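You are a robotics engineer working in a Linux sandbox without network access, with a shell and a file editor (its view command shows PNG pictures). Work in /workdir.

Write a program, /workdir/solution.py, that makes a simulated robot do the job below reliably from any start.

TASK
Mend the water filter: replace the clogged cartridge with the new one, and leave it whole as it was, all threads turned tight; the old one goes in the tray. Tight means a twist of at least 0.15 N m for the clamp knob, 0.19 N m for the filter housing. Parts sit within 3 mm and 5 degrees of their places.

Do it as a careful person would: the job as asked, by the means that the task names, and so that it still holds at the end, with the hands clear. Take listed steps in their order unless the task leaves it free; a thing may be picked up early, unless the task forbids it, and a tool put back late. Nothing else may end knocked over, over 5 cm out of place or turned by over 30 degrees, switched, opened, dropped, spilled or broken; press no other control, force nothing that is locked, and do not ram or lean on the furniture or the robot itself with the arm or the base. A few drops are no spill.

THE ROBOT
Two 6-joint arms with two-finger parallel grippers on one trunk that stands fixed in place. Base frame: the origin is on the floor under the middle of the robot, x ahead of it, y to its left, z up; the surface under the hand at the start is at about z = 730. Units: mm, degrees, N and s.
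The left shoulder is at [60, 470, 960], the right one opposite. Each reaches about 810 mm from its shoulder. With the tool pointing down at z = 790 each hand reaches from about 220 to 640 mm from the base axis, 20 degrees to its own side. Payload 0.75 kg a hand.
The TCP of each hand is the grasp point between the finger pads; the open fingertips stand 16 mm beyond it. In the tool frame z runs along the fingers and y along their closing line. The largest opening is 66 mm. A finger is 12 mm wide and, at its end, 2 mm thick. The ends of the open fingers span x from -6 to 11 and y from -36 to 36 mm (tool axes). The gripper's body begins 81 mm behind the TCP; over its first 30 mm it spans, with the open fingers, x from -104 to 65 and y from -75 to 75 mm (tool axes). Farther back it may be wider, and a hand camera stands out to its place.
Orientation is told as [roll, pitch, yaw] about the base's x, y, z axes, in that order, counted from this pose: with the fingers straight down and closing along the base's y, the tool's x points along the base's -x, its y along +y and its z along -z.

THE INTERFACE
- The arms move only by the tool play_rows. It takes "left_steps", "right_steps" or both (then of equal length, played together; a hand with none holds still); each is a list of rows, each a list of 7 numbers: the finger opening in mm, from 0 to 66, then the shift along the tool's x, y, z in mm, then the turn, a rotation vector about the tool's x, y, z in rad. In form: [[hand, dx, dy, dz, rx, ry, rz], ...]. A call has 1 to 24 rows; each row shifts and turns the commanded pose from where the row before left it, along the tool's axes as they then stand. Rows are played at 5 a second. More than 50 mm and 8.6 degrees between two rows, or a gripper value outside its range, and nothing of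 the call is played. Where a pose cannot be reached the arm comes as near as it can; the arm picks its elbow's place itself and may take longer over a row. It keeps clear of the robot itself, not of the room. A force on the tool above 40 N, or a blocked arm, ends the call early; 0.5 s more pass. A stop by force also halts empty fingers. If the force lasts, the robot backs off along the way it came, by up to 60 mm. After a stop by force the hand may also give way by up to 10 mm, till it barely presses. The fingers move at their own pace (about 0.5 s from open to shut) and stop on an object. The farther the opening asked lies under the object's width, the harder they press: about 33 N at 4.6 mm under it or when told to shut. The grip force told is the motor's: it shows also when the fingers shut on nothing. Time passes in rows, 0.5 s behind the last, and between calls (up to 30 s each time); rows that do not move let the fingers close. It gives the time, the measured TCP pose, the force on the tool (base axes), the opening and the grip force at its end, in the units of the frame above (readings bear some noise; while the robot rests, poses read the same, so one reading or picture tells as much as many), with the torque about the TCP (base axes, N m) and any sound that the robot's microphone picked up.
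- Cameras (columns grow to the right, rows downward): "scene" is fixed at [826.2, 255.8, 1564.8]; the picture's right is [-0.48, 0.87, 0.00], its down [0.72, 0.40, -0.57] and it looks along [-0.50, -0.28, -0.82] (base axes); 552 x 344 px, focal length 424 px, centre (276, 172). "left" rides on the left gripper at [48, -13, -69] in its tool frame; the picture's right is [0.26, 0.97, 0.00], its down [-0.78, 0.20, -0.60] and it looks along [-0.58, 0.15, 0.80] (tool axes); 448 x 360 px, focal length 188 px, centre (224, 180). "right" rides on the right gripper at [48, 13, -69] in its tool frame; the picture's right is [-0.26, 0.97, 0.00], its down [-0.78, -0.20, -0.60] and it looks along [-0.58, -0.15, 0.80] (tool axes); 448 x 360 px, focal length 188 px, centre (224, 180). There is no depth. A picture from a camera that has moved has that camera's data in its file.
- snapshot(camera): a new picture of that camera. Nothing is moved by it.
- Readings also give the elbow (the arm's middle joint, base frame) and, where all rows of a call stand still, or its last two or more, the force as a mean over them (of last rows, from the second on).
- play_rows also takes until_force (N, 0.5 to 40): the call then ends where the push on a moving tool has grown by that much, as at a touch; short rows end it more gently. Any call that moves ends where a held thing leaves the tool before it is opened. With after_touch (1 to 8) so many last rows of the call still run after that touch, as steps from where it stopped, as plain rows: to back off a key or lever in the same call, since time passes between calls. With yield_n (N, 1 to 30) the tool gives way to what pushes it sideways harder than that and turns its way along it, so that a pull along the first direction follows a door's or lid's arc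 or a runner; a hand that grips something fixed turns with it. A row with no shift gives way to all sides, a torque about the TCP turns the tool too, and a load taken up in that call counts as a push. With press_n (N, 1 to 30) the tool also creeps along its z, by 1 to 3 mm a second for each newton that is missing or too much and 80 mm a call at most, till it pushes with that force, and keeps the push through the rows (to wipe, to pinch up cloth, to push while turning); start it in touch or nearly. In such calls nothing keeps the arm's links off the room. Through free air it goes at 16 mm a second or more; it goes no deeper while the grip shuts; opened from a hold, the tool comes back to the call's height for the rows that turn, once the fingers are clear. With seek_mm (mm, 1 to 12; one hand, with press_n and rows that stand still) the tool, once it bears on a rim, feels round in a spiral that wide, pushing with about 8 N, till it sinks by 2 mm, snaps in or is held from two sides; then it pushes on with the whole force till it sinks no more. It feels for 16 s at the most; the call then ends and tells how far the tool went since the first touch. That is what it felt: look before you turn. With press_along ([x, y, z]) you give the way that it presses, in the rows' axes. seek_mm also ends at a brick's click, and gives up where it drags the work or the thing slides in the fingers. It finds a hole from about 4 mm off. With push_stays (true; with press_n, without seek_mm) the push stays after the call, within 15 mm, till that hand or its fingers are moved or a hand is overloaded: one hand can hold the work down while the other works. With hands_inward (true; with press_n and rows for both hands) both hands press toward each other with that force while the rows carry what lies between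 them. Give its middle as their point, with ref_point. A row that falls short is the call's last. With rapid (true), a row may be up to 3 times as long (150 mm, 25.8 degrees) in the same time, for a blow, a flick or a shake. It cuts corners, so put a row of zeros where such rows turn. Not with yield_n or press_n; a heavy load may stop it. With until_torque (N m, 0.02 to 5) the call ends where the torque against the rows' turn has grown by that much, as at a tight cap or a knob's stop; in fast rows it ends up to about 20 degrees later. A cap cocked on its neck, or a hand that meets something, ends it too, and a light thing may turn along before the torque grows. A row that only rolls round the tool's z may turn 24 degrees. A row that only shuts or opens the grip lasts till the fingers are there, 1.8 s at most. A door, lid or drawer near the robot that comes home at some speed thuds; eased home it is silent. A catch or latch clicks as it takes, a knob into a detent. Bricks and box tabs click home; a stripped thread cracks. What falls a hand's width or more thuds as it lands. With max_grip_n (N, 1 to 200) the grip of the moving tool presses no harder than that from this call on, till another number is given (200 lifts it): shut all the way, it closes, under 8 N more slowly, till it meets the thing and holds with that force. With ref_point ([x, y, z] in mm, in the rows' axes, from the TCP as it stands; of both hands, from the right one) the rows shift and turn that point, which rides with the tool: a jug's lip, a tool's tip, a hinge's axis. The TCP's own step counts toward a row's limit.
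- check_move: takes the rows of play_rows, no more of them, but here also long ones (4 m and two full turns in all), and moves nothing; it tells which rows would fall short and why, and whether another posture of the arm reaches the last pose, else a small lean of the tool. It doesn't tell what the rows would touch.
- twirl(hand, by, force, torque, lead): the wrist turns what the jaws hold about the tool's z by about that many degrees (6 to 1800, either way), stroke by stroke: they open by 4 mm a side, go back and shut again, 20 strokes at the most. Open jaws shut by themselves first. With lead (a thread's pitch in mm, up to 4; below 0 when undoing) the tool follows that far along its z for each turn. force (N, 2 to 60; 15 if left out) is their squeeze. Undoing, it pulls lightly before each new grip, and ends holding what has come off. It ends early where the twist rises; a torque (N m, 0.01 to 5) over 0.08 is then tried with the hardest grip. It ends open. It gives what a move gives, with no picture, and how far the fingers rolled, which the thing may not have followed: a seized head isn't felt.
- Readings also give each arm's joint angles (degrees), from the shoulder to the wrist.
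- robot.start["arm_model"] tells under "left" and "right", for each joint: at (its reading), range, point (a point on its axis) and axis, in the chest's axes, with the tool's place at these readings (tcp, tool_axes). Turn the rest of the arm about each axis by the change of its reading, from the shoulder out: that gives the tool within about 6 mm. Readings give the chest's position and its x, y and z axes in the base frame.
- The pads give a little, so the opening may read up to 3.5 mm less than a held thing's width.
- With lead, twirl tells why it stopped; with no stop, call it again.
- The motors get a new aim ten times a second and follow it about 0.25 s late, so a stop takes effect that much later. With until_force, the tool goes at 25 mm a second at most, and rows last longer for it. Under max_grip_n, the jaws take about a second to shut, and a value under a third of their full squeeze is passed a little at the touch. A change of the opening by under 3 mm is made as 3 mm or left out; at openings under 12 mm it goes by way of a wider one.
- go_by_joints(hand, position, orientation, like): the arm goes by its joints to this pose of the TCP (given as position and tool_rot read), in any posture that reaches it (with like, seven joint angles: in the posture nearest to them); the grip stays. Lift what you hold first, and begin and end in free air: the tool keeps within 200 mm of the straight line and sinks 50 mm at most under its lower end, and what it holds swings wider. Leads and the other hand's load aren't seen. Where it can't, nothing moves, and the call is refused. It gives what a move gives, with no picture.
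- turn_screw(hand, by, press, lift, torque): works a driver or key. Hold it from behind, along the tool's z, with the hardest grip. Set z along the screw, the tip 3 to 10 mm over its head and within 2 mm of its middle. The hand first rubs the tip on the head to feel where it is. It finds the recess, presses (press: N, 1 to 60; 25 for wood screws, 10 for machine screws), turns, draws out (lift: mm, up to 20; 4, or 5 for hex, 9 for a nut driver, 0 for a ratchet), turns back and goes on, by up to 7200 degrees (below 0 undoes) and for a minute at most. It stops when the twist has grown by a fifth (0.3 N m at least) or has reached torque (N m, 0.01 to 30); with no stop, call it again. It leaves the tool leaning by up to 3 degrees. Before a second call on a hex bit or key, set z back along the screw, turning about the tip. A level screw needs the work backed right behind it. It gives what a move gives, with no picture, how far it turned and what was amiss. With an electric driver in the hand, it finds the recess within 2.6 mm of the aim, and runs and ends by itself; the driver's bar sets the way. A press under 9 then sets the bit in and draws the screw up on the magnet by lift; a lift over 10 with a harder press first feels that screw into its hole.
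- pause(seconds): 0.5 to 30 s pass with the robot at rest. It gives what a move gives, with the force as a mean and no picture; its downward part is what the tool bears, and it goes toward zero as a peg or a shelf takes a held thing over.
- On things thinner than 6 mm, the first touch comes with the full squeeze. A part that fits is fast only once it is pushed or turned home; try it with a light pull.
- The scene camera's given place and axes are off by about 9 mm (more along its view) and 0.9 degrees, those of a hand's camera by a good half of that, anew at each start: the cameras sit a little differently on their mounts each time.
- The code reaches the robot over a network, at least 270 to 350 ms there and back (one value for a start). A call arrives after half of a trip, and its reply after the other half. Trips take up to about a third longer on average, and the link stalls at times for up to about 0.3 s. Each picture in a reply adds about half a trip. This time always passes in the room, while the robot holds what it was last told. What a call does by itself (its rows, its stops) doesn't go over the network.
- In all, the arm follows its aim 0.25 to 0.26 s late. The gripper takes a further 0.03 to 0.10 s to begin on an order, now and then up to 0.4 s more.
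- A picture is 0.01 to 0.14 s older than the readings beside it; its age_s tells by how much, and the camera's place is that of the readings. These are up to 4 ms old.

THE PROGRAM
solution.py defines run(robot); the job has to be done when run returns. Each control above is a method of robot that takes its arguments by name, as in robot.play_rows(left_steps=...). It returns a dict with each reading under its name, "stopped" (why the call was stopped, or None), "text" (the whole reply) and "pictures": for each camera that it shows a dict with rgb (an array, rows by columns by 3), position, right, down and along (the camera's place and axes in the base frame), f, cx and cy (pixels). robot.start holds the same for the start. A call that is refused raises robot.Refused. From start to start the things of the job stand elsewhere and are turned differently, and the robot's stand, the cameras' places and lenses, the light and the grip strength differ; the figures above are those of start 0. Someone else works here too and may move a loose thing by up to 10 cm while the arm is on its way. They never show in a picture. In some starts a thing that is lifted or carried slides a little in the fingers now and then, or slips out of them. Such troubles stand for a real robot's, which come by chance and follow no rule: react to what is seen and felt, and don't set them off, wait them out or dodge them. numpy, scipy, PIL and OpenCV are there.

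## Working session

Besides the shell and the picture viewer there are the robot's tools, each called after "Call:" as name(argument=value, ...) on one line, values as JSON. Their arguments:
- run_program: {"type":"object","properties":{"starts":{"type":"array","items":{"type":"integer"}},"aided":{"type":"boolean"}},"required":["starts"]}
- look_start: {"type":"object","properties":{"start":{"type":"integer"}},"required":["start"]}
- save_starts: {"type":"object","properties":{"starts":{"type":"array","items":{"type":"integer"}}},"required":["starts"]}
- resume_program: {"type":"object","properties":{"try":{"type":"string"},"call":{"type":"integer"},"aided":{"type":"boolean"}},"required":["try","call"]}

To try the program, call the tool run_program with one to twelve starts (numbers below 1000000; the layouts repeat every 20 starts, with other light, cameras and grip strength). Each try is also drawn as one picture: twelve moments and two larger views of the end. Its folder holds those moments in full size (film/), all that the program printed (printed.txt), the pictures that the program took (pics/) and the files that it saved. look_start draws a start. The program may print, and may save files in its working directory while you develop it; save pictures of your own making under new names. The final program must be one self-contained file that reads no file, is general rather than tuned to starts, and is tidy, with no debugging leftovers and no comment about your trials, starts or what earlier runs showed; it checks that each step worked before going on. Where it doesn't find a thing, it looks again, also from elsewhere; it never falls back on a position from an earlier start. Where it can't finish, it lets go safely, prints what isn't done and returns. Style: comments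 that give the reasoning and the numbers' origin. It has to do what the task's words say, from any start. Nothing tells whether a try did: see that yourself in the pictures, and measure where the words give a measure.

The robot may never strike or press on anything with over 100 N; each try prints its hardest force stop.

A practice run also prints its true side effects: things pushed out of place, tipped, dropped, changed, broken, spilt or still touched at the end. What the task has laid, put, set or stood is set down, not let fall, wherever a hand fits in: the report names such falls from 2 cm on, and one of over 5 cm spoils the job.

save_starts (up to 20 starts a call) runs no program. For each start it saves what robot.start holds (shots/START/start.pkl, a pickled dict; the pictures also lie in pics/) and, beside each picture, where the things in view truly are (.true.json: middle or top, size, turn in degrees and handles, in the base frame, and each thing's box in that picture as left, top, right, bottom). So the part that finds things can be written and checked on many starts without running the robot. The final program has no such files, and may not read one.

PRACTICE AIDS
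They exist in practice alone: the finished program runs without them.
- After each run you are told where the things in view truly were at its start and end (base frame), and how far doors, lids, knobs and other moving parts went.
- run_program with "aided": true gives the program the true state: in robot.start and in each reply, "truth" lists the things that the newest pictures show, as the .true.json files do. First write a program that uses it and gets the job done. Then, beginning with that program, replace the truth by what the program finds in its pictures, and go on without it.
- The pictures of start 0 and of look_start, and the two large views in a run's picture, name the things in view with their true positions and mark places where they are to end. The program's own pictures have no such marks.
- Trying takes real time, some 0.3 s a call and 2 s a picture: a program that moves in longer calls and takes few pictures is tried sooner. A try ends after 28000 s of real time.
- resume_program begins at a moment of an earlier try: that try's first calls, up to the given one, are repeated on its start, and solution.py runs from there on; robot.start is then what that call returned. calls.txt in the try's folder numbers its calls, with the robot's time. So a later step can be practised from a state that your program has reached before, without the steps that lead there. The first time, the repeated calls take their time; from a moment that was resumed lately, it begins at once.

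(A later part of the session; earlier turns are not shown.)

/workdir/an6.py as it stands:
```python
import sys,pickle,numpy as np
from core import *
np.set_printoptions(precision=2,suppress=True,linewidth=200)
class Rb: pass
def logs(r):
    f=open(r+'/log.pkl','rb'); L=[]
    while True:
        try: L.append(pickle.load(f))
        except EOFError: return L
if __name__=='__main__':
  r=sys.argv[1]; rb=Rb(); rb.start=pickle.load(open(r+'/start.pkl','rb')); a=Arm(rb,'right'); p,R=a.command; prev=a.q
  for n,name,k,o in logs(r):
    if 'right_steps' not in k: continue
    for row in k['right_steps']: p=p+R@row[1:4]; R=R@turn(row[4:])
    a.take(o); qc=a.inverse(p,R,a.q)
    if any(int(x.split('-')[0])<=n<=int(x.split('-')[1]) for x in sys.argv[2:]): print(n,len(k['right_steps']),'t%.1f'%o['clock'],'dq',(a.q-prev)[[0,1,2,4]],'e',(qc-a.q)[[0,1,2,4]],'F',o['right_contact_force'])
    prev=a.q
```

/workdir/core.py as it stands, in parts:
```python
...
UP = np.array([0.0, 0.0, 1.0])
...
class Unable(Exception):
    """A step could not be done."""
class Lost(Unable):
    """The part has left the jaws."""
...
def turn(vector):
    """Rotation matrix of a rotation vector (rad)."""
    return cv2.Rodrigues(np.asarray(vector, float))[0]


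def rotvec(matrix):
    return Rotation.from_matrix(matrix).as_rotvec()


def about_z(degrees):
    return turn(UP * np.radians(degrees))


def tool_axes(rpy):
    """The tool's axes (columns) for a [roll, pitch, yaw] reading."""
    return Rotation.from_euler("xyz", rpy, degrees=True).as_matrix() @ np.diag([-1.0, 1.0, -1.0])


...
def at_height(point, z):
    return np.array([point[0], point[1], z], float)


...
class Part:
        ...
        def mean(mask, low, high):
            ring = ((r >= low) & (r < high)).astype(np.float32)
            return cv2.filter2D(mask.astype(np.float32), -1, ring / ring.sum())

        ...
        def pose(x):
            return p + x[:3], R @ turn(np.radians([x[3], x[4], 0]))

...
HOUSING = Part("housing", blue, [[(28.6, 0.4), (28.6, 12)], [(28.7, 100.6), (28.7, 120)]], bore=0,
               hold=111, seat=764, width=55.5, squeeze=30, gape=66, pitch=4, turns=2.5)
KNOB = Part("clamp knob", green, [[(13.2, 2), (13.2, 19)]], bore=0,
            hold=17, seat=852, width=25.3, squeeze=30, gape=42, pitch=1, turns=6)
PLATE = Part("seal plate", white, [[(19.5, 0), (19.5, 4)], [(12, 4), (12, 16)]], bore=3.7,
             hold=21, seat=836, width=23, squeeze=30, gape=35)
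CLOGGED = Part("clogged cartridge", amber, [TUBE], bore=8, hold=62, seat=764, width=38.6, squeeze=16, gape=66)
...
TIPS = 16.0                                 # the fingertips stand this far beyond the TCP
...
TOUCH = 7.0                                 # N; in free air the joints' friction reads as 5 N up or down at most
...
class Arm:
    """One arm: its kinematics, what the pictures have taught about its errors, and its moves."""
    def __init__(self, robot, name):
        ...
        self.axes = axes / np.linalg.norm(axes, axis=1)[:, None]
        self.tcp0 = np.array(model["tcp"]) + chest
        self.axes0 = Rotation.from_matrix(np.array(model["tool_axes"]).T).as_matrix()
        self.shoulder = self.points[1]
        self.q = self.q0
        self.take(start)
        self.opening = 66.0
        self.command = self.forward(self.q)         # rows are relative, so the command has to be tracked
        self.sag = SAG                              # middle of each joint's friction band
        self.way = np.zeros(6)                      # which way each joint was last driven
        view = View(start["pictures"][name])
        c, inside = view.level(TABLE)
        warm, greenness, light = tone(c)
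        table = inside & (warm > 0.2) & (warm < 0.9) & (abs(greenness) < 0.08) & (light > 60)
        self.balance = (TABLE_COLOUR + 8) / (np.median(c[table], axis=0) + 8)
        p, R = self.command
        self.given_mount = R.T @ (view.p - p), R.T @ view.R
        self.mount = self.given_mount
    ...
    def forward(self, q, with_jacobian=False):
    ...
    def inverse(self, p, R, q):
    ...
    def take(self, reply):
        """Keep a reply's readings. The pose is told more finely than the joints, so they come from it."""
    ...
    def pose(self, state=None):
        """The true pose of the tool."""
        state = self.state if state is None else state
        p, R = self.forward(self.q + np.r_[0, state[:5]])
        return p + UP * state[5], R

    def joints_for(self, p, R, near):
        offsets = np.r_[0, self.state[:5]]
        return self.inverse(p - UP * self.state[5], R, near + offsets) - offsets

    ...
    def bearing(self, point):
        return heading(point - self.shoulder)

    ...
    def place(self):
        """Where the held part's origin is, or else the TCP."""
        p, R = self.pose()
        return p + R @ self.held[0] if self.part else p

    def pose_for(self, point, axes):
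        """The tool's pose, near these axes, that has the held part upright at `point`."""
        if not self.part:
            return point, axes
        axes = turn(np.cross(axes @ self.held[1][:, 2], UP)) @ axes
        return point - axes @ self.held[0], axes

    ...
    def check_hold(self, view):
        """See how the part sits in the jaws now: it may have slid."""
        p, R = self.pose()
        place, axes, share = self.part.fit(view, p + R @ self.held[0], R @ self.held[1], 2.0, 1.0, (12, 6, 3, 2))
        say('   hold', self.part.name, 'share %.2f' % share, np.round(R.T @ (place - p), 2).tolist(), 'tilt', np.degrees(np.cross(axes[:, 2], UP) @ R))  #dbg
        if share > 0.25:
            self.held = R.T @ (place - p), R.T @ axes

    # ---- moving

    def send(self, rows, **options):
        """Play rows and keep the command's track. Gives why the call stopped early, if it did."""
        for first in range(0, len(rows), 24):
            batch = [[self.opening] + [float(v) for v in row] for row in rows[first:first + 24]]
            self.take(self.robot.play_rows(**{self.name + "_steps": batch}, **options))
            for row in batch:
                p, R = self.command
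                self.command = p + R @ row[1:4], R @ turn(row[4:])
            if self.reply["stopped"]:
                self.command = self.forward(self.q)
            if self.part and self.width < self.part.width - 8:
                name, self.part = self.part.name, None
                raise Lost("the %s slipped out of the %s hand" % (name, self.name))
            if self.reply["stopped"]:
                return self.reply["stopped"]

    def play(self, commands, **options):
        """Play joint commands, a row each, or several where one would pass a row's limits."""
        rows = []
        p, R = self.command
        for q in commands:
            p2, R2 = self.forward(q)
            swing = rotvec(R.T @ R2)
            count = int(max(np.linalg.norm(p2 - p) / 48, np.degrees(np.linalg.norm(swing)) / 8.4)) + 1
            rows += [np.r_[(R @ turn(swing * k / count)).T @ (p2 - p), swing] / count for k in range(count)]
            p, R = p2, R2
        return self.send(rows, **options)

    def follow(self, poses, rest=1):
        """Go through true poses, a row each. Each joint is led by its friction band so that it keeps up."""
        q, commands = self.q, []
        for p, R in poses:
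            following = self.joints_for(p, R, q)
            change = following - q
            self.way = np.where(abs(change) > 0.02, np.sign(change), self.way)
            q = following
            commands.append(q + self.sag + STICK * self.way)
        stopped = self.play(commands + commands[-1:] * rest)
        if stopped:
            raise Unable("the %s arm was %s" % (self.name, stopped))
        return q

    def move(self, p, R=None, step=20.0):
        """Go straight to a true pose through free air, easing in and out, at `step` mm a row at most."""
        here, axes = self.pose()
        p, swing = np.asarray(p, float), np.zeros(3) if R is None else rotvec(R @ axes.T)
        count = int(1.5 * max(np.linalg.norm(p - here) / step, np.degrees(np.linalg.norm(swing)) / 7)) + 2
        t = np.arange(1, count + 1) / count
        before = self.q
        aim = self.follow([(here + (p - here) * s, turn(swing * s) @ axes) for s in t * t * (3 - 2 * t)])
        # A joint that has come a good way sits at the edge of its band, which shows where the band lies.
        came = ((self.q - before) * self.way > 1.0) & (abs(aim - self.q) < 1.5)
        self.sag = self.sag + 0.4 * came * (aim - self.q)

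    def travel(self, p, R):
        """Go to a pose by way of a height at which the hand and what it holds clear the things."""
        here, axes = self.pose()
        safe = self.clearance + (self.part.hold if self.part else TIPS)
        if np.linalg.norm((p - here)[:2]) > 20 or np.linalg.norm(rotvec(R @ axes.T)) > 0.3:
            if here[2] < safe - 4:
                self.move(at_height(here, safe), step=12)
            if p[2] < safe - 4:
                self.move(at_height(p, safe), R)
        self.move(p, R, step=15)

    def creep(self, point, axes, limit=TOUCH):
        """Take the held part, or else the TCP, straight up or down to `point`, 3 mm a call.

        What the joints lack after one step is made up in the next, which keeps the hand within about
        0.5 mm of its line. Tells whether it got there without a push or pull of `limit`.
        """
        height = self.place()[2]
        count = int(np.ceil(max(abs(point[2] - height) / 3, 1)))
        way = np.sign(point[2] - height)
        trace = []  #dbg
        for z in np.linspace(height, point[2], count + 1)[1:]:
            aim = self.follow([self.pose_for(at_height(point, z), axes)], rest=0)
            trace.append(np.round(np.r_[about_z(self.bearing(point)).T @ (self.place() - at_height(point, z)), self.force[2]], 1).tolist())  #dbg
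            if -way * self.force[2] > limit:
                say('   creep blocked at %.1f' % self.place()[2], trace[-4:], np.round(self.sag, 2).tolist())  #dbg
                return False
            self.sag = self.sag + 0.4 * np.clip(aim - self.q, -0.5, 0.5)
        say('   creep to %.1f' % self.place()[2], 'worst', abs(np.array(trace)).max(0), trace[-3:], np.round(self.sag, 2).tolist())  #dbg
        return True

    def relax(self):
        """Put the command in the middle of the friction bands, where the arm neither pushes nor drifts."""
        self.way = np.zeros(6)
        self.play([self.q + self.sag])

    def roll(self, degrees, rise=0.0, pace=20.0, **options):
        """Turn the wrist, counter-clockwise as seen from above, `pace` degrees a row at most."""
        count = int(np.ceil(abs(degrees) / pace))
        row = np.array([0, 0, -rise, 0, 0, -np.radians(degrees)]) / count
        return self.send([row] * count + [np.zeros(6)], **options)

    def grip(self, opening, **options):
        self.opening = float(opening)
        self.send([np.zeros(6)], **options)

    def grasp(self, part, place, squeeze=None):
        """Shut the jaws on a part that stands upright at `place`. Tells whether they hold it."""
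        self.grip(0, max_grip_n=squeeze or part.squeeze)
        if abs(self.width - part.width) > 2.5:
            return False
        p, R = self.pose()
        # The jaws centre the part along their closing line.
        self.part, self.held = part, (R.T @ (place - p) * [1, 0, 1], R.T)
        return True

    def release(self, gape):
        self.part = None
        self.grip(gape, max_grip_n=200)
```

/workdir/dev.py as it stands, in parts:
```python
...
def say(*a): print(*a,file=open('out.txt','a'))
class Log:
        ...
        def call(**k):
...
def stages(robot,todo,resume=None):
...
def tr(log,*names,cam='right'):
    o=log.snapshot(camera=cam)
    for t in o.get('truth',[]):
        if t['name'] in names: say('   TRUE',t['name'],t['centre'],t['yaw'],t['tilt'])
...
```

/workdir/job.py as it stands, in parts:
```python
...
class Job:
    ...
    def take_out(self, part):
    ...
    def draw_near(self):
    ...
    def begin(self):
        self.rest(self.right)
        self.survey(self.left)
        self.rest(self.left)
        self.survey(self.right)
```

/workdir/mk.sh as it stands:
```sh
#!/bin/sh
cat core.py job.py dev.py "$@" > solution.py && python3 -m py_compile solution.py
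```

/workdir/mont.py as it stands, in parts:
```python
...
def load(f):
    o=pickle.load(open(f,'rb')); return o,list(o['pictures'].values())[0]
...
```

```bash
cd /workdir && sed -n 338,368p core.py && cat an13.py && cat an12.py | head -50 && sed -n 1,200p runs/015_start4/out.txt | cut -c1-220 | tail -120
```

```text
# The three straight silhouette edges of a fingertip, in tool axes with y counted from the inner face:
# outer side, tip, inner side. Measured from the hand cameras' pictures at several openings.
FINGER_EDGES = np.array([[[12.4, 13.0, -9.0], [7.7, 3.5, 13.5]],
                         [[5.3, 0.1, 16.0], [-1.0, 0.1, 16.0]],
                         [[-3.6, 0.4, 12.8], [-16.8, 4.0, -24.0]]])
TIPS = 16.0                                 # the fingertips stand this far beyond the TCP
HAND = 200.0                                # from the wrist to the TCP
STRETCH = 592.0                             # from the shoulder to the wrist at most; straight it is 606
TOUCH = 7.0                                 # N; in free air the joints' friction reads as 5 N up or down at most
REAL_JOINTS = [0, 1, 3, 4, 5, 6]            # the model's third joint is a dummy
# Half the band (degrees) in which friction holds each joint against its command; from free moves.
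STICK = np.array([0.1, 1.14, 0.58, 0.1, 0.3, 0.2])
SAG = np.array([0.0, -0.55, 0.0, 0.0, 0.0, 0.0])    # the bands' middles: the shoulder hangs below its command


class Arm:
    """One arm: its kinematics, what the pictures have taught about its errors, and its moves."""

    def __init__(self, robot, name):
        self.robot, self.name = robot, name
        self.clearance = CLEAR
        start = robot.start
        model, chest = start["arm_model"][name], np.array(start["chest position"])
        self.q0 = np.array(model["at"])[REAL_JOINTS]
        self.points = np.array(model["point"])[REAL_JOINTS] + chest
        axes = np.array(model["axis"])[REAL_JOINTS]
        self.axes = axes / np.linalg.norm(axes, axis=1)[:, None]
        self.tcp0 = np.array(model["tcp"]) + chest
        self.axes0 = Rotation.from_matrix(np.array(model["tool_axes"]).T).as_matrix()
        self.shoulder = self.points[1]
        self.q = self.q0
from an6 import *
r=sys.argv[1]; rb=Rb(); rb.start=pickle.load(open(r+'/start.pkl','rb')); a=Arm(rb,'right'); L=[x for x in logs(r) if 'right_steps' in x[2]]
Q=[]
for n,name,k,o in L: a.take(o); Q.append(a.q)
def test(tag,f):
    p,R=a.forward(a.inverse(np.array(rb.start['right_position']),tool_axes(rb.start['right_tool_rot']),a.q0)); E=[]
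    for (n,name,k,o),q in zip(L,Q):
        for row in k['right_steps']: p,R=f(p,R,np.array(row[1:4]),np.array(row[4:]))
        try: E.append(a.inverse(p,R,q)-q)
        except Exception: E.append(np.full(6,np.nan))
    E=np.array(E); print('%-12s'%tag,*[np.round(np.nanmean(x,0),1) for x in np.array_split(E,4)])
test('plain',lambda p,R,d,w:(p+R@d,R@turn(w)))
for nd in (1,2): test('d%d'%nd,lambda p,R,d,w:(p+R@np.round(d,nd),R@turn(w)))
for nw in (3,4): test('w%d'%nw,lambda p,R,d,w:(p+R@d,R@turn(np.round(w,nw))))
test('after',lambda p,R,d,w:(p+R@turn(w)@d,R@turn(w)))
test('half',lambda p,R,d,w:(p+R@turn(w/2)@d,R@turn(w)))
for o in ('xyz','XYZ'): test(o,lambda p,R,d,w:(p+R@d,R@Rotation.from_euler(o,w).as_matrix()))
for t in (.05,.2,.5): test('dropd%g'%t,lambda p,R,d,w:(p+R@d*(np.linalg.norm(d)>t),R@turn(w)))
for t in (.001,.003): test('dropw%g'%t,lambda p,R,d,w:(p+R@d,R@turn(w*(np.linalg.norm(w)>t))))
from an6 import *
r=sys.argv[1]; rb=Rb(); rb.start=pickle.load(open(r+'/start.pkl','rb')); a=Arm(rb,'right'); p,R=a.command
lo,hi=int(sys.argv[2]),int(sys.argv[3])
for n,name,k,o in logs(r):
    if 'right_steps' not in k: continue
    for row in k['right_steps']: p=p+R@row[1:4]; R=R@turn(row[4:])
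    a.take(o); qc=a.inverse(p,R,a.q); pm,Rm=a.forward(a.q); B=about_z(a.bearing(pm)).T
    if lo<=n<=hi: print(n,len(k['right_steps']),'t%.0f'%o['clock'],'w%.0f'%a.width,'p',np.round(B@(pm-a.shoulder),1),'c-m',np.round(B@(p-pm),1),'e',np.round(qc-a.q,2),'F',np.round(B@o['right_contact_force']),[l[:50] for l in o['text'].split('\n') if not l.startswith(('left','right_','chest','clock','right joints'))] or '')
===== a job.begin()
3 survey left mount 0.98 [465.5 -18.5   6. ]
5 confirm True 218 [-0.26, -0.14, -1.38, 0.46, 0.82, 2.95, 493.6, -20.17, -0.51]
7 confirm True 229 [-0.23, -0.16, -1.41, 0.48, 0.7, 2.73, 493.18, -21.4, -0.64]
9 confirm True 206 [-0.01, -0.15, -1.44, 0.26, 1.06, 4.19, 494.73, -21.64, -0.3]
   clogged [np.float64(0.0), np.float64(0.5555555555555556), np.float64(0.6666666666666666)]
13 survey right mount 0.99 [484. -20.   0.]
15 confirm True 307 [0.48, -0.05, -2.29, 1.85, -1.0, 5.82, 487.43, -34.38, 0.04]
17 confirm True 272 [0.57, -0.13, -2.1, 1.73, -1.63, 6.01, 487.45, -34.38, 0.67]
19 confirm True 358 [0.77, -0.29, -2.04, 1.49, -1.82, 6.66, 488.46, -32.34, 0.8]
   clogged [np.float64(0.4444444444444444), np.float64(0.2222222222222222), np.float64(0.0)]
STATE a call 19 t 44.5
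===== b job.draw_near(); tr(log,"filter housing")
22 look True 295 [0.75, -0.28, -2.0, 1.33, -1.43, 6.28, 489.81, -32.99, 0.56]
   creep to 875.7 worst [2.9 1.8 6.1 3.1] [[0.2, 0.4, 1.1, 2.9], [0.6, 0.4, 0.9, 3.1], [0.8, 0.0, 0.7, 1.8]] [-0.04, -1.18, 0.74, 0.15, -0.75, -0.14]
39 slide r p [480.3 -42.9 873.5] r [  0.5 -16.   43.7] F [13.3 23.1 -2.5] T [-0.49, -0.13, 0.31] w 55.4 g 32.7  
40 slide r p [475.  -63.  873.8] r [  0.7 -15.9  44. ] F [10.4 24.8 -2.6] T [-0.45, -0.13, 0.31] w 55.4 g 32.1  
41 slide r p [476.  -91.2 873.9] r [  1.  -15.9  43. ] F [ 7.1 18.7 -2.6] T [-0.1, -0.16, 0.2] w 55.2 g 32.1  
42 slide r p [ 475.3 -114.5  874.1] r [  1.1 -15.7  43.1] F [ 8.1 21.7 -2.8] T [-0.49, -0.03, 0.1] w 55.2 g 31.2  
43 slide r p [ 478.2 -144.   874.3] r [  1.2 -15.5  42.9] F [ 7.4 18.3 -2.1] T [-0.23, 0.2, 0.18] w 55.2 g 31.8  
47 look True 270 [0.64, -0.16, -2.04, 1.39, -1.41, 5.26, 477.39, -143.67, 0.03]
   TRUE filter housing [479.0, -138.0, 824.0] -90.0 0
   TRUE filter housing [478.0, -238.0, 824.0] -90.0 0
STATE b call 48 t 82.9
===== c job.take_out(HOUSING)
52 look True 241 [0.44, -0.08, -2.33, 0.75, -0.83, 4.99, 476.88, -144.94, -0.45]
   creep to 874.3 worst [3.6 1.3 3.4 3.6] [[-2.3, 0.4, -0.8, 2.1], [0.1, -0.9, 0.4, 0.2], [-1.1, 0.3, -0.7, 3.3]] [-0.04, -0.75, 0.34, -0.07, -0.19, -0.04]
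69 undo 1 r p [ 471.7 -142.4  877.6] r [  -0.    -0.7 -177. ] F [-5.  -1.4  4.5] T [0.19, -0.27, -0.11] w 54.9 g 32.9  
72 look True 166 [0.2, -0.62, -2.5, 1.29, -0.59, -0.27, 473.33, -143.69, 0.72]
   off [ 2.5 -0.8 -0.7]
   creep to 878.1 worst [0.9 1.2 2.6 2.7] [[0.3, 1.2, -1.6, 2.7], [-0.6, -0.2, -1.7, 0.1], [-0.6, 0.2, -0.2, 2.7]] [-0.21, -0.97, 0.61, 0.12, -0.46, -0.19]
81 undo 2 r p [ 469.1 -142.   880.5] r [   0.3   -0.6 -177. ] F [-7.2 -2.3 -1.5] T [-0.28, -0.24, -0.06] w 56.6 g 32.9  
84 look True 192 [0.19, -0.62, -2.47, 1.35, -0.62, -0.64, 469.0, -143.18, 2.38]
   off [ 2.6 -0.8 -0. ]
   creep to 881.1 worst [1.  1.  2.1 2.4] [[-0.2, -1.0, -0.3, -0.2], [-1.0, -0.5, -2.1, 1.5], [0.5, 0.2, -0.3, 1.7]] [-0.13, -1.2, 0.65, 0.16, -0.44, -0.26]
93 undo 3 r p [ 469.  -141.9  883.8] r [  -0.1   -0.  -176.7] F [0.9 0.4 0.7] T [0.18, -0.24, -0.06] w 56.3 g 32.8  
96 look True 169 [0.19, -0.61, -2.46, 1.38, -0.64, -0.8, 468.35, -142.99, 2.53]
   off [-1.   0.7 -0.7]
98 undo 4 r p [ 469.9 -142.6  886.4] r [  -0.1    0.1 -175.7] F [-0.9 -1.6 -3.2] T [0.23, -0.35, -0.03] w 55.2 g 32.4  
   creep to 898.8 worst [0.2 0.4 0.6 5.8] [[0.2, -0.1, -0.6, -5.5], [0.2, 0.1, -0.3, -5.3], [0.0, 0.4, -0.2, -5.8]] [-0.06, -1.25, 0.63, -0.03, -0.35, -0.27]
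   creep to 986.6 worst [0.9 1.2 2.8 5.6] [[0.1, -1.2, 0.4, -4.3], [-0.2, 0.4, -1.1, -4.7], [0.5, 0.7, 1.6, -4.7]] [-0.14, -1.32, 0.95, -0.08, -0.35, -0.26]
   hold housing share 0.59 [0.75, 0.04, -0.07] tilt [0.1 0.1 0. ]
   creep blocked at 839.0 [[2.3, 0.1, 0.6, 0.2], [-2.4, 0.8, -1.1, 2.8], [1.3, 0.8, 0.5, 0.9], [0.7, 0.1, 1.1, 17.2]] [-0.41, -0.63, 0.18, -0.24, 0.04, -0.37]
STATE c call 146 t 226.5
===== d job.take_out(KNOB)
152 look True 219 [0.18, -0.59, -2.48, 1.34, -0.61, -0.98, 468.39, -143.08, 2.59]
   creep to 869.8 worst [2.2 1.3 3.8 3.9] [[-0.2, -0.2, -0.1, 2.4], [1.0, -0.3, 0.4, 2.6], [1.4, -0.0, 0.8, 2.7]] [-0.23, -1.0, 0.42, 0.01, -0.21, -0.36]
164 undo 1 r p [ 470.6 -141.9  872.8] r [  -0.     0.4 -176.7] F [1.4 1.2 1.2] T [-0.05, 0.24, -0.06] w 25.8 g 33.0  
167 look True 202 [0.19, -0.61, -2.51, 1.38, -0.61, -1.21, 468.33, -143.22, 2.6]
   off [1.  1.1 1.8]
169 undo 2 r p [ 470.2 -141.9  872.7] r [  -0.1    0.4 -176.5] F [-3.3 -1.4 -1. ] T [0.18, -0.18, -0.08] w 25.8 g 33.1  
172 look True 204 [0.18, -0.61, -2.54, 1.41, -0.61, -1.26, 468.44, -143.47, 2.59]
   off [1.1 1.4 2.5]
174 undo 3 r p [ 470.3 -142.   874. ] r [   0.1    0.3 -176.1] F [-1.7 -1.3 -3.3] T [-0.03, 0.0, -0.07] w 25.8 g 33.6  
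177 look True 202 [0.19, -0.61, -2.57, 1.42, -0.61, -1.31, 468.39, -143.72, 2.58]
   off [1.1 1.4 2.4]
179 undo 4 r p [ 470.4 -142.3  874.8] r [  -0.     0.2 -176.4] F [-2.4 -1.2  0. ] T [0.24, -0.27, -0.08] w 25.8 g 33.3  
182 look True 201 [0.19, -0.61, -2.59, 1.44, -0.61, -1.45, 468.33, -143.83, 2.56]
   off [0.9 1.3 3.8]
   creep to 870.9 worst [1.5 0.9 3.8 2.9] [[-1.0, -0.1, -2.2, 1.7], [1.5, -0.6, 3.8, -0.8], [-0.9, 0.4, -1.4, 2.2]] [-0.14, -1.0, 0.74, 0.03, -0.58, -0.6]
192 undo 5 r p [ 461.7 -141.3  871.8] r [   0.2   -0.7 -176.4] F [-0.9  2.1  5. ] T [-0.27, 0.12, -0.06] w 25.8 g 33.4  
195 look True 205 [0.19, -0.61, -2.6, 1.46, -0.6, -1.47, 462.17, -143.18, 4.66]
   off [ 3.8 -0.6 -0.3]
   creep to 874.8 worst [2.4 0.9 2.6 3.1] [[-1.0, 0.4, -0.2, 2.2], [-1.2, 0.4, -0.5, 3.1], [2.4, 0.3, 1.8, 0.9]] [-0.24, -0.89, 1.09, -0.03, -0.88, -0.73]
205 undo 6 r p [ 464.4 -141.4  876.4] r [  -0.3    0.2 -176.3] F [ 0.2  0.  -3.5] T [-0.32, 0.01, -0.05] w 25.5 g 32.9  
208 look True 206 [0.2, -0.61, -2.63, 1.46, -0.61, -1.1, 461.92, -143.32, 4.74]
   off [1.2 2.3 4.2]
   creep to 872.4 worst [3.1 1.3 3.4 2.8] [[-0.7, 0.2, 0.3, 2.6], [-1.4, -0.0, 0.0, 2.8], [-1.7, 0.1, -1.4, 1.7]] [-0.15, -0.96, 1.09, -0.04, -1.15, -0.89]
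217 undo 7 r p [ 456.1 -141.3  873.3] r [   0.4   -1.1 -176. ] F [-6.3 -1.5  1.5] T [-0.01, -0.06, -0.05] w 24.9 g 32.9  
220 look True 201 [0.2, -0.61, -2.62, 1.47, -0.62, -1.22, 455.78, -143.14, 6.82]
   off [ 3.8 -0.6 -0.6]
   creep to 876.6 worst [4.2 0.2 3.4 2.7] [[4.2, -0.2, 3.4, 0.0], [-1.4, 0.2, -0.3, 1.8], [1.6, 0.0, 1.9, 0.2]] [-0.18, -0.82, 1.13, 0.02, -0.92, -1.03]
229 undo 8 r p [ 456.6 -141.7  877.2] r [  -0.1    0.2 -175.7] F [ 0.4 -0.1 -0.8] T [0.18, -0.19, -0.06] w 24.6 g 32.6  
   creep to 888.7 worst [0.6 1.1 1.7 3.8] [[-0.4, 0.7, -0.4, -3.5], [-0.6, -1.1, 1.5, -2.8], [0.4, 0.1, 1.6, -3.8]] [-0.14, -0.72, 1.29, -0.01, -1.22, -1.19]
   creep to 885.1 worst [1.1 0.7 1.9 1.3] [[-1.1, 0.7, -1.9, -1.3]] [-0.19, -0.7, 1.11, 0.05, -1.1, -1.13]
   hold clamp knob share 0.58 [-0.39, -0.18, 3.21] tilt [-0.1 -0.1 -0. ]
   creep blocked at 744.3 [[-1.4, -0.5, 1.1, 2.7], [1.2, -0.3, 1.6, 2.5], [0.8, -0.1, 0.7, 5.9], [2.2, -0.1, 3.3, 15.7]] [-0.42, 0.1, 0.73, 0.49, -0.98, -1.47]
STATE d call 251 t 400.3
===== e job.take_out(PLATE)
256 look True 217 [-0.0, -0.84, -2.46, 2.15, -0.42, -3.89, 457.4, -140.3, 6.74]
   creep blocked at 858.5 [[0.8, 0.7, 1.7, 0.9], [-1.6, -0.0, -2.6, 1.9], [0.3, -0.5, 0.3, -0.1], [-0.3, -0.4, -1.4, 11.5]] [-0.19, -0.73, 1.21, 0.11, -1.17, -1.03]
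   creep to 867.5 worst [1.  0.7 2.1 4.6] [[-1.0, 0.7, -2.1, -3.6], [0.6, -0.1, -0.4, -4.3], [0.7, 0.3, -1.5, -4.6]] [-0.25, -0.93, 1.32, 0.13, -1.11, -1.09]
   creep to 890.9 worst [1.2 1.  3.  4.4] [[0.1, -0.6, -2.1, -2.1], [1.0, -0.6, -0.1, -3.8], [-0.7, -1.0, -0.1, -1.3]] [-0.11, -1.1, 1.41, -0.01, -1.27, -1.02]
   hold seal plate share 0.48 [-0.39, -0.13, 1.22] tilt [-0.4 -0.1 -0. ]
   creep blocked at 750.2 [[-1.2, -0.3, 0.2, 1.8], [1.9, -0.2, 1.0, 3.1], [-0.1, -0.3, 0.1, 6.8], [0.1, -0.4, 2.8, 15.7]] [-0.14, -0.56, 1.37, 0.32, -1.35, -1.14]
STATE e call 293 t 457.1
===== f job.take_out(CLOGGED)
298 look True 261 [0.0, -0.82, -2.38, 2.23, -0.46, -3.8, 456.55, -139.91, 6.75]
   creep to 826.1 worst [3.  1.  2.1 3.6] [[-0.9, -0.7, -0.8, 1.8], [-0.7, -0.6, -0.3, 2.2], [-0.7, -0.4, 0.1, 2.4]] [-0.11, -0.76, 1.04, 0.04, -1.16, -0.93]
   creep to 836.6 worst [1.4 0.4 1.4 4.9] [[-1.4, 0.3, -1.1, -2.8], [-0.4, 0.0, -0.4, -4.5], [0.6, 0.3, -1.4, -4.9]] [-0.15, -0.89, 1.05, 0.11, -1.19, -0.94]
   creep to 930.0 worst [3.  0.9 3.  5.1] [[0.9, 0.4, -0.4, -4.1], [1.0, -0.1, -1.5, -3.0], [0.6, -0.1, -2.0, -4.5]] [-0.04, -0.97, 1.31, -0.09, -0.8, -0.98]
   hold clogged cartridge share 0.77 [-0.05, -0.16, 0.35] tilt [-0.7 -0.4 -0. ]
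   creep blocked at 792.8 [[-0.7, -2.0, -0.5, 2.6], [-1.0, -1.0, -1.1, 2.3], [2.6, -0.7, 3.1, 0.7], [-0.1, -0.7, 1.2, 12.2]] [0.15, -1.4, 2.26, 0.23, -1.72, -0.69]
STATE f call 368 t 549.9
```

```bash
cd /workdir && cat > an14.py <<'E'
from an6 import *
r=sys.argv[1]; rb=Rb(); rb.start=pickle.load(open(r+'/start.pkl','rb')); a=Arm(rb,'right'); L=[x for x in logs(r) if 'right_steps' in x[2]]
Q=[]
for n,name,k,o in L: a.take(o); Q.append(a.q)
def test(tag,f):
    p,R=a.forward(a.inverse(np.array(rb.start['right_position']),tool_axes(rb.start['right_tool_rot']),a.q0)); E=[]
    for (n,name,k,o),q in zip(L,Q):
        for row in k['right_steps']: p,R=f(p,R,np.array(row[1:4]),np.array(row[4:]))
        try: E.append(a.inverse(p,R,q)-q)
        except Exception: E.append(np.full(6,np.nan))
    E=np.array(E); print('%-12s'%tag,*[np.round(np.nanmean(x,0),1) for x in np.array_split(E,5)])
for nd in (1,2,9):
  for nw in (2,3,4,5,9): test('d%d w%d'%(nd,nw),lambda p,R,d,w:(p+R@np.round(d,nd),R@turn(np.round(w,nw))))
E
python3 an14.py runs/015_start4; cat runs/015_start4/calls.txt | head -12 | cut -c1-300
```

```text
d1 w2        [-0.1 -0.5 -0.4  0.4 -0.4 -1.2] [ 0.5 -1.2  0.1 -1.1 -1.5 -1.6] [ 1.2 -4.   4.1 -1.6 -5.7 -0.2] [ 1.5 -2.5  3.  -5.5 -6.   3.3] [ 1.9 -3.7  3.  -5.2 -4.5  3.5]
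d1 w3        [-0.3 -0.4  0.1  0.5 -0.1 -0.5] [-0.1 -0.5 -0.5  0.8  0.4  0.3] [-0.1 -0.3 -0.   1.  -0.   1. ] [ 0.2 -0.3 -0.4  1.5 -0.   2.1] [-0.2 -0.8 -0.2  1.3 -0.1  2.3]
d1 w4        [-0.2 -0.6  0.4 -0.1 -0.4  0. ] [-0.  -0.8  0.  -0.1 -0.1 -0.2] [-0.  -0.5  0.3 -0.  -0.3 -0.5] [-0.1 -0.6  0.3  0.1 -0.4 -0.7] [ 0.  -1.2  0.5  0.1 -0.5 -0.5]
d1 w5        [-0.2 -0.6  0.3 -0.1 -0.3  0. ] [-0.  -0.7 -0.1 -0.1 -0.  -0.2] [-0.  -0.5  0.2 -0.1 -0.2 -0.6] [-0.1 -0.6  0.3  0.1 -0.3 -1. ] [ 0.  -1.1  0.4  0.1 -0.3 -0.8]
d1 w9        [-0.2 -0.6  0.3 -0.1 -0.3  0. ] [-0.  -0.7 -0.1 -0.1 -0.  -0.2] [-0.  -0.4  0.2 -0.1 -0.2 -0.6] [-0.1 -0.6  0.3  0.1 -0.2 -1. ] [ 0.  -1.1  0.4  0.1 -0.3 -0.8]
d2 w2        [-0.2 -0.7  0.1  0.4 -0.7 -1.3] [ 0.3 -1.5  0.5 -1.1 -1.6 -1.8] [ 1.1 -4.2  5.  -1.6 -6.3 -0.3] [ 1.4 -2.2  3.6 -5.5 -7.   3.2] [ 1.8 -3.6  3.9 -5.2 -5.4  3.4]
d2 w3        [-0.3 -0.7  0.6  0.5 -0.3 -0.6] [-0.2 -0.8  0.   0.8  0.2  0.2] [-0.2 -0.5  0.9  1.  -0.8  0.8] [ 0.1 -0.1  0.4  1.5 -1.   1.9] [-0.3 -0.8  0.8  1.4 -1.1  2.1]
d2 w4        [-0.2 -0.8  0.8 -0.1 -0.6 -0. ] [-0.2 -1.1  0.5 -0.1 -0.3 -0.3] [-0.2 -0.7  1.2 -0.  -1.1 -0.6] [-0.2 -0.4  1.2  0.2 -1.4 -0.9] [-0.1 -1.2  1.5  0.1 -1.5 -0.7]
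d2 w5        [-0.2 -0.8  0.8 -0.1 -0.5 -0.1] [-0.2 -1.1  0.4 -0.1 -0.2 -0.4] [-0.2 -0.7  1.1 -0.  -0.9 -0.8] [-0.2 -0.4  1.1  0.2 -1.3 -1.2] [-0.1 -1.1  1.4  0.1 -1.3 -0.9]
d2 w9        [-0.2 -0.8  0.8 -0.1 -0.5 -0.1] [-0.2 -1.1  0.4 -0.1 -0.2 -0.4] [-0.2 -0.7  1.1 -0.  -0.9 -0.8] [-0.2 -0.4  1.1  0.2 -1.3 -1.2] [-0.1 -1.1  1.4  0.1 -1.3 -0.9]
d9 w2        [-0.2 -0.7  0.1  0.4 -0.6 -1.3] [ 0.3 -1.5  0.5 -1.1 -1.6 -1.8] [ 1.1 -4.2  4.9 -1.6 -6.3 -0.3] [ 1.4 -2.3  3.6 -5.5 -6.9  3.2] [ 1.8 -3.7  3.8 -5.2 -5.3  3.4]
d9 w3        [-0.3 -0.7  0.5  0.5 -0.3 -0.6] [-0.2 -0.8 -0.   0.8  0.3  0.2] [-0.2 -0.5  0.9  1.  -0.7  0.8] [ 0.1 -0.2  0.4  1.5 -0.9  1.9] [-0.3 -0.9  0.8  1.3 -1.   2.1]
d9 w4        [-0.2 -0.8  0.8 -0.1 -0.6 -0. ] [-0.2 -1.1  0.4 -0.1 -0.2 -0.3] [-0.2 -0.8  1.2 -0.  -1.  -0.6] [-0.2 -0.5  1.1  0.2 -1.3 -0.9] [-0.1 -1.3  1.5  0.1 -1.4 -0.7]
d9 w5        [-0.2 -0.8  0.8 -0.1 -0.5 -0.1] [-0.2 -1.1  0.3 -0.1 -0.1 -0.4] [-0.2 -0.7  1.1 -0.  -0.9 -0.8] [-0.2 -0.4  1.1  0.2 -1.2 -1.2] [-0.1 -1.2  1.4  0.1 -1.2 -0.9]
d9 w9        [-0.2 -0.8  0.8 -0.1 -0.5 -0.1] [-0.2 -1.1  0.3 -0.1 -0.1 -0.4] [-0.2 -0.7  1.1 -0.  -0.9 -0.8] [-0.2 -0.4  1.1  0.2 -1.2 -1.2] [-0.1 -1.2  1.4  0.1 -1.2 -0.9]
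1 4.3 s play_rows
2 8.0 s play_rows
3 8.2 s snapshot
4 11.3 s play_rows
5 11.6 s snapshot
6 16.0 s play_rows
7 16.3 s snapshot
8 19.2 s play_rows
9 19.5 s snapshot
10 25.3 s play_rows
11 27.9 s play_rows
12 32.7 s play_rows
```

```bash
cd /workdir && cp core.py tmp/core_v1.py && cp job.py tmp/job_v1.py && python3 - <<'E'
s=open('core.py').read()
a=s.index("    # ---- moving"); b=s.index("    def grip(self, opening")
new='''    # ---- moving

    def send(self, rows, **options):
        """Play rows and keep the command's track. Gives why the call stopped early, if it did."""
        for first in range(0, len(rows), 24):
            batch = [[self.opening] + rounded(row).tolist() for row in rows[first:first + 24]]
            self.take(self.robot.play_rows(**{self.name + "_steps": batch}, **options))
            for row in batch:
                p, R = self.command
                self.command = p + R @ row[1:4], R @ turn(row[4:])
            if self.reply["stopped"]:
                self.command = self.forward(self.q)
            if self.part and self.width < self.part.width - 8:
                name, self.part = self.part.name, None
                raise Lost("the %s slipped out of the %s hand" % (name, self.name))
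            if self.reply["stopped"]:
                return self.reply["stopped"]

    def play(self, commands, **options):
        """Play joint commands, a row each, or several where one would pass a row's limits."""
        rows = []
        p, R = self.command
        for q in commands:
            p2, R2 = self.forward(q)
            count = int(max(np.linalg.norm(p2 - p) / 48, np.degrees(np.linalg.norm(rotvec(R.T @ R2))) / 8.4)) + 1
            for left in range(count, 0, -1):
                rows.append(rounded(np.r_[R.T @ (p2 - p), rotvec(R.T @ R2)] / left))
                p, R = p + R @ rows[-1][:3], R @ turn(rows[-1][3:])
        return self.send(rows, **options)

    def lead(self):
        """How far the command must lie from each joint: at the edge of its friction band, the way it is to go."""
        return self.band.mean(0) + self.way * (self.band[1] - self.band[0]) / 2

    def learn(self, lack):
        """Shift the bands by what moving joints lack: their leading edges most, as a load shifts both."""
        self.band = self.band + 0.4 * lack * abs(self.way) * (0.65 + 0.35 * self.way * [[-1], [1]])

    def follow(self, poses, rest=1, way=0):
        """Go through true poses, a row each. Joints for which `way` is given are not turned back."""
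        q, commands = self.q, []
        for p, R in poses:
            following = self.joints_for(p, R, q)
            change = following - q
            self.way = np.where(way, way, np.where(abs(change) > 0.02, np.sign(change), self.way))
            q = following
            commands.append(q + self.lead())
        stopped = self.play(commands + commands[-1:] * rest)
        if stopped:
            raise Unable("the %s arm was %s" % (self.name, stopped))
        return q

    def move(self, p, R=None, step=20.0):
        """Go straight to a true pose through free air, easing in and out, at `step` mm a row at most."""
        here, axes = self.pose()
        p, swing = np.asarray(p, float), np.zeros(3) if R is None else rotvec(R @ axes.T)
        count = int(1.5 * max(np.linalg.norm(p - here) / step, np.degrees(np.linalg.norm(swing)) / 7)) + 2
        t = np.arange(1, count + 1) / count
        before = self.q
        aim = self.follow([(here + (p - here) * s, turn(swing * s) @ axes) for s in t * t * (3 - 2 * t)])
        say('   move', np.round(p - here).tolist(), 'err', about_z(self.bearing(p)).T @ (self.pose()[0] - p), np.round(aim - self.q, 2).tolist(), self.way)  #dbg
        self.learn((aim - self.q) * ((self.q - before) * self.way > 1.0) * (abs(aim - self.q) < 1.5))

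    def travel(self, p, R):
        """Go to a pose by way of a height at which the hand and what it holds clear the things."""
        here, axes = self.pose()
        safe = self.clearance + (self.part.hold if self.part else TIPS)
        if np.linalg.norm((p - here)[:2]) > 20 or np.linalg.norm(rotvec(R @ axes.T)) > 0.3:
            if here[2] < safe - 4:
                self.move(at_height(here, safe), step=12)
            if p[2] < safe - 4:
                self.move(at_height(p, safe), R)
        self.move(p, R, step=15)

    def creep(self, point, axes, limit=TOUCH):
        """Take the held part, or else the TCP, straight up or down to `point`, 3 mm a call.

        What the joints lack after one step is made up in the next, which keeps the hand within about
        0.5 mm of its line. Tells whether it got there without a push or pull of `limit`.
        """
        height = self.place()[2]
        count = int(np.ceil(max(abs(point[2] - height) / 3, 1)))
        up = 1 if point[2] > height else -1
        trace = []  #dbg
        for z in np.linspace(height, point[2], count + 1)[1:]:
            p, R = self.pose_for(at_height(point, z), axes)
            slope = self.joints_for(p + UP * up, R, self.q) - self.joints_for(p, R, self.q)
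            before = self.q
            lack = self.follow([(p, R)], rest=0, way=np.sign(slope) * (abs(slope) > 0.01)) - self.q
            trace.append(np.round(np.r_[about_z(self.bearing(point)).T @ (self.place() - at_height(point, z)), self.force[2]], 1).tolist())  #dbg
            if -up * self.force[2] > limit:
                say('   creep blocked at %.1f' % self.place()[2], trace[-5:], np.round(self.band, 2).tolist())  #dbg
                return False
            # A joint that stands still ahead of its aim tells nothing about its band.
            self.learn(np.clip(lack, -0.5, 0.5) * (np.maximum(lack * self.way, (self.q - before) * self.way - 0.05) > 0))
        say('   creep to %.1f' % self.place()[2], 'worst', abs(np.array(trace)).max(0), trace[-5:], np.round(self.band, 2).tolist())  #dbg
        return True

    def relax(self):
        """Put the command in the middle of the friction bands, where the arm neither pushes nor drifts."""
        self.way = np.zeros(6)
        self.play([self.q + self.lead()])

    def roll(self, degrees, rise=0.0, pace=20.0, **options):
        """Turn the wrist, counter-clockwise as seen from above, `pace` degrees a row at most."""
        count = int(np.ceil(abs(degrees) / pace))
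        whole = np.array([0, 0, -rise, 0, 0, -np.radians(degrees)])
        rows = np.diff([rounded(whole * k / count) for k in range(count + 1)], axis=0)
        return self.send([*rows, np.zeros(6)], **options)

'''
s=s[:a]+new+s[b:]
s=s.replace('''# Half the band (degrees) in which friction holds each joint against its command; from free moves.
STICK = np.array([0.1, 1.14, 0.58, 0.1, 0.3, 0.2])
SAG = np.array([0.0, -0.55, 0.0, 0.0, 0.0, 0.0])    # the bands' middles: the shoulder hangs below its command
''','''# Friction holds each joint still while its command lies within this band (degrees) of it; from free moves.
BAND = np.array([[-0.1, -1.7, -0.5, -0.1, -0.4, -0.2], [0.1, 0.6, 0.65, 0.1, 0.2, 0.2]])


def rounded(row):
    """A row that the robot plays just as it is given; it would round finer figures off."""
    return np.r_[np.round(row[:3], 1), np.round(row[3:], 3)]
''')
s=s.replace("        self.sag = SAG                              # middle of each joint's friction band\n","        self.band = BAND\n")
open('core.py','w').write(s)
E
grep -n "sag" core.py job.py dev.py
cat > x.py <<'E'
def run(robot):
    stages(robot,[('a','job.begin()'),('b','job.draw_near(); tr(log,"filter housing")'),('c','job.take_out(HOUSING); tr(log,"filter housing")'),('d','job.take_out(KNOB)'),('e','job.take_out(PLATE)'),('f','job.take_out(CLOGGED)')])
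E
./mk.sh x.py
```

```text
(no output)
```

Call:
run_program(starts=[4], aided=true)

```text
start 4: the program ran to its end; ended at 533 s after 355 calls; force stops 0; side effects: none; picture: runs/016_start4/film.png
truly, at the start (base frame, mm): water filter base middle [490.0, -105.0, 828.0], turned -90.0 degrees; new cartridge middle [475.0, 120.0, 774.0], turned -90.0 degrees; seal plate middle [490.0, -28.0, 844.0], turned -90.0 degrees; carbon block middle [490.0, -128.0, 800.0], turned -90.0 degrees; seal plate middle [490.0, -128.0, 844.0], turned -90.0 degrees; filter housing middle [490.0, -28.0, 824.0], turned -90.0 degrees; filter housing middle [490.0, -128.0, 824.0], turned -90.0 degrees; clogged cartridge middle [490.0, -28.0, 800.0], turned -90.0 degrees; filter scrap top [500.0, 290.0, 734.0], turned -94.0 degrees; cartridge board middle [475.0, 120.0, 734.0], turned -90.0 degrees; tray middle [500.0, 290.0, 746.0], turned -94.0 degrees
truly, at the end (base frame, mm): water filter base middle [458.0, -202.0, 828.0], turned -80.0 degrees; new cartridge middle [475.0, 120.0, 774.0], turned -90.0 degrees; seal plate middle [319.0, -87.0, 738.0], turned -65.0 degrees; carbon block middle [462.0, -224.0, 800.0], turned -80.0 degrees; seal plate middle [462.0, -224.0, 844.0], turned -80.0 degrees; clamp knob middle [325.0, -171.0, 739.0], turned -94.0 degrees; filter housing middle [329.0, -326.0, 790.0], turned -170.0 degrees; filter housing middle [462.0, -224.0, 824.0], turned -80.0 degrees; clogged cartridge middle [318.0, 13.0, 766.0], turned -63.0 degrees; filter scrap top [500.0, 290.0, 734.0], turned -94.0 degrees; cartridge board middle [475.0, 120.0, 734.0], turned -90.0 degrees; tray middle [500.0, 290.0, 746.0], turned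 -94.0 degrees
```

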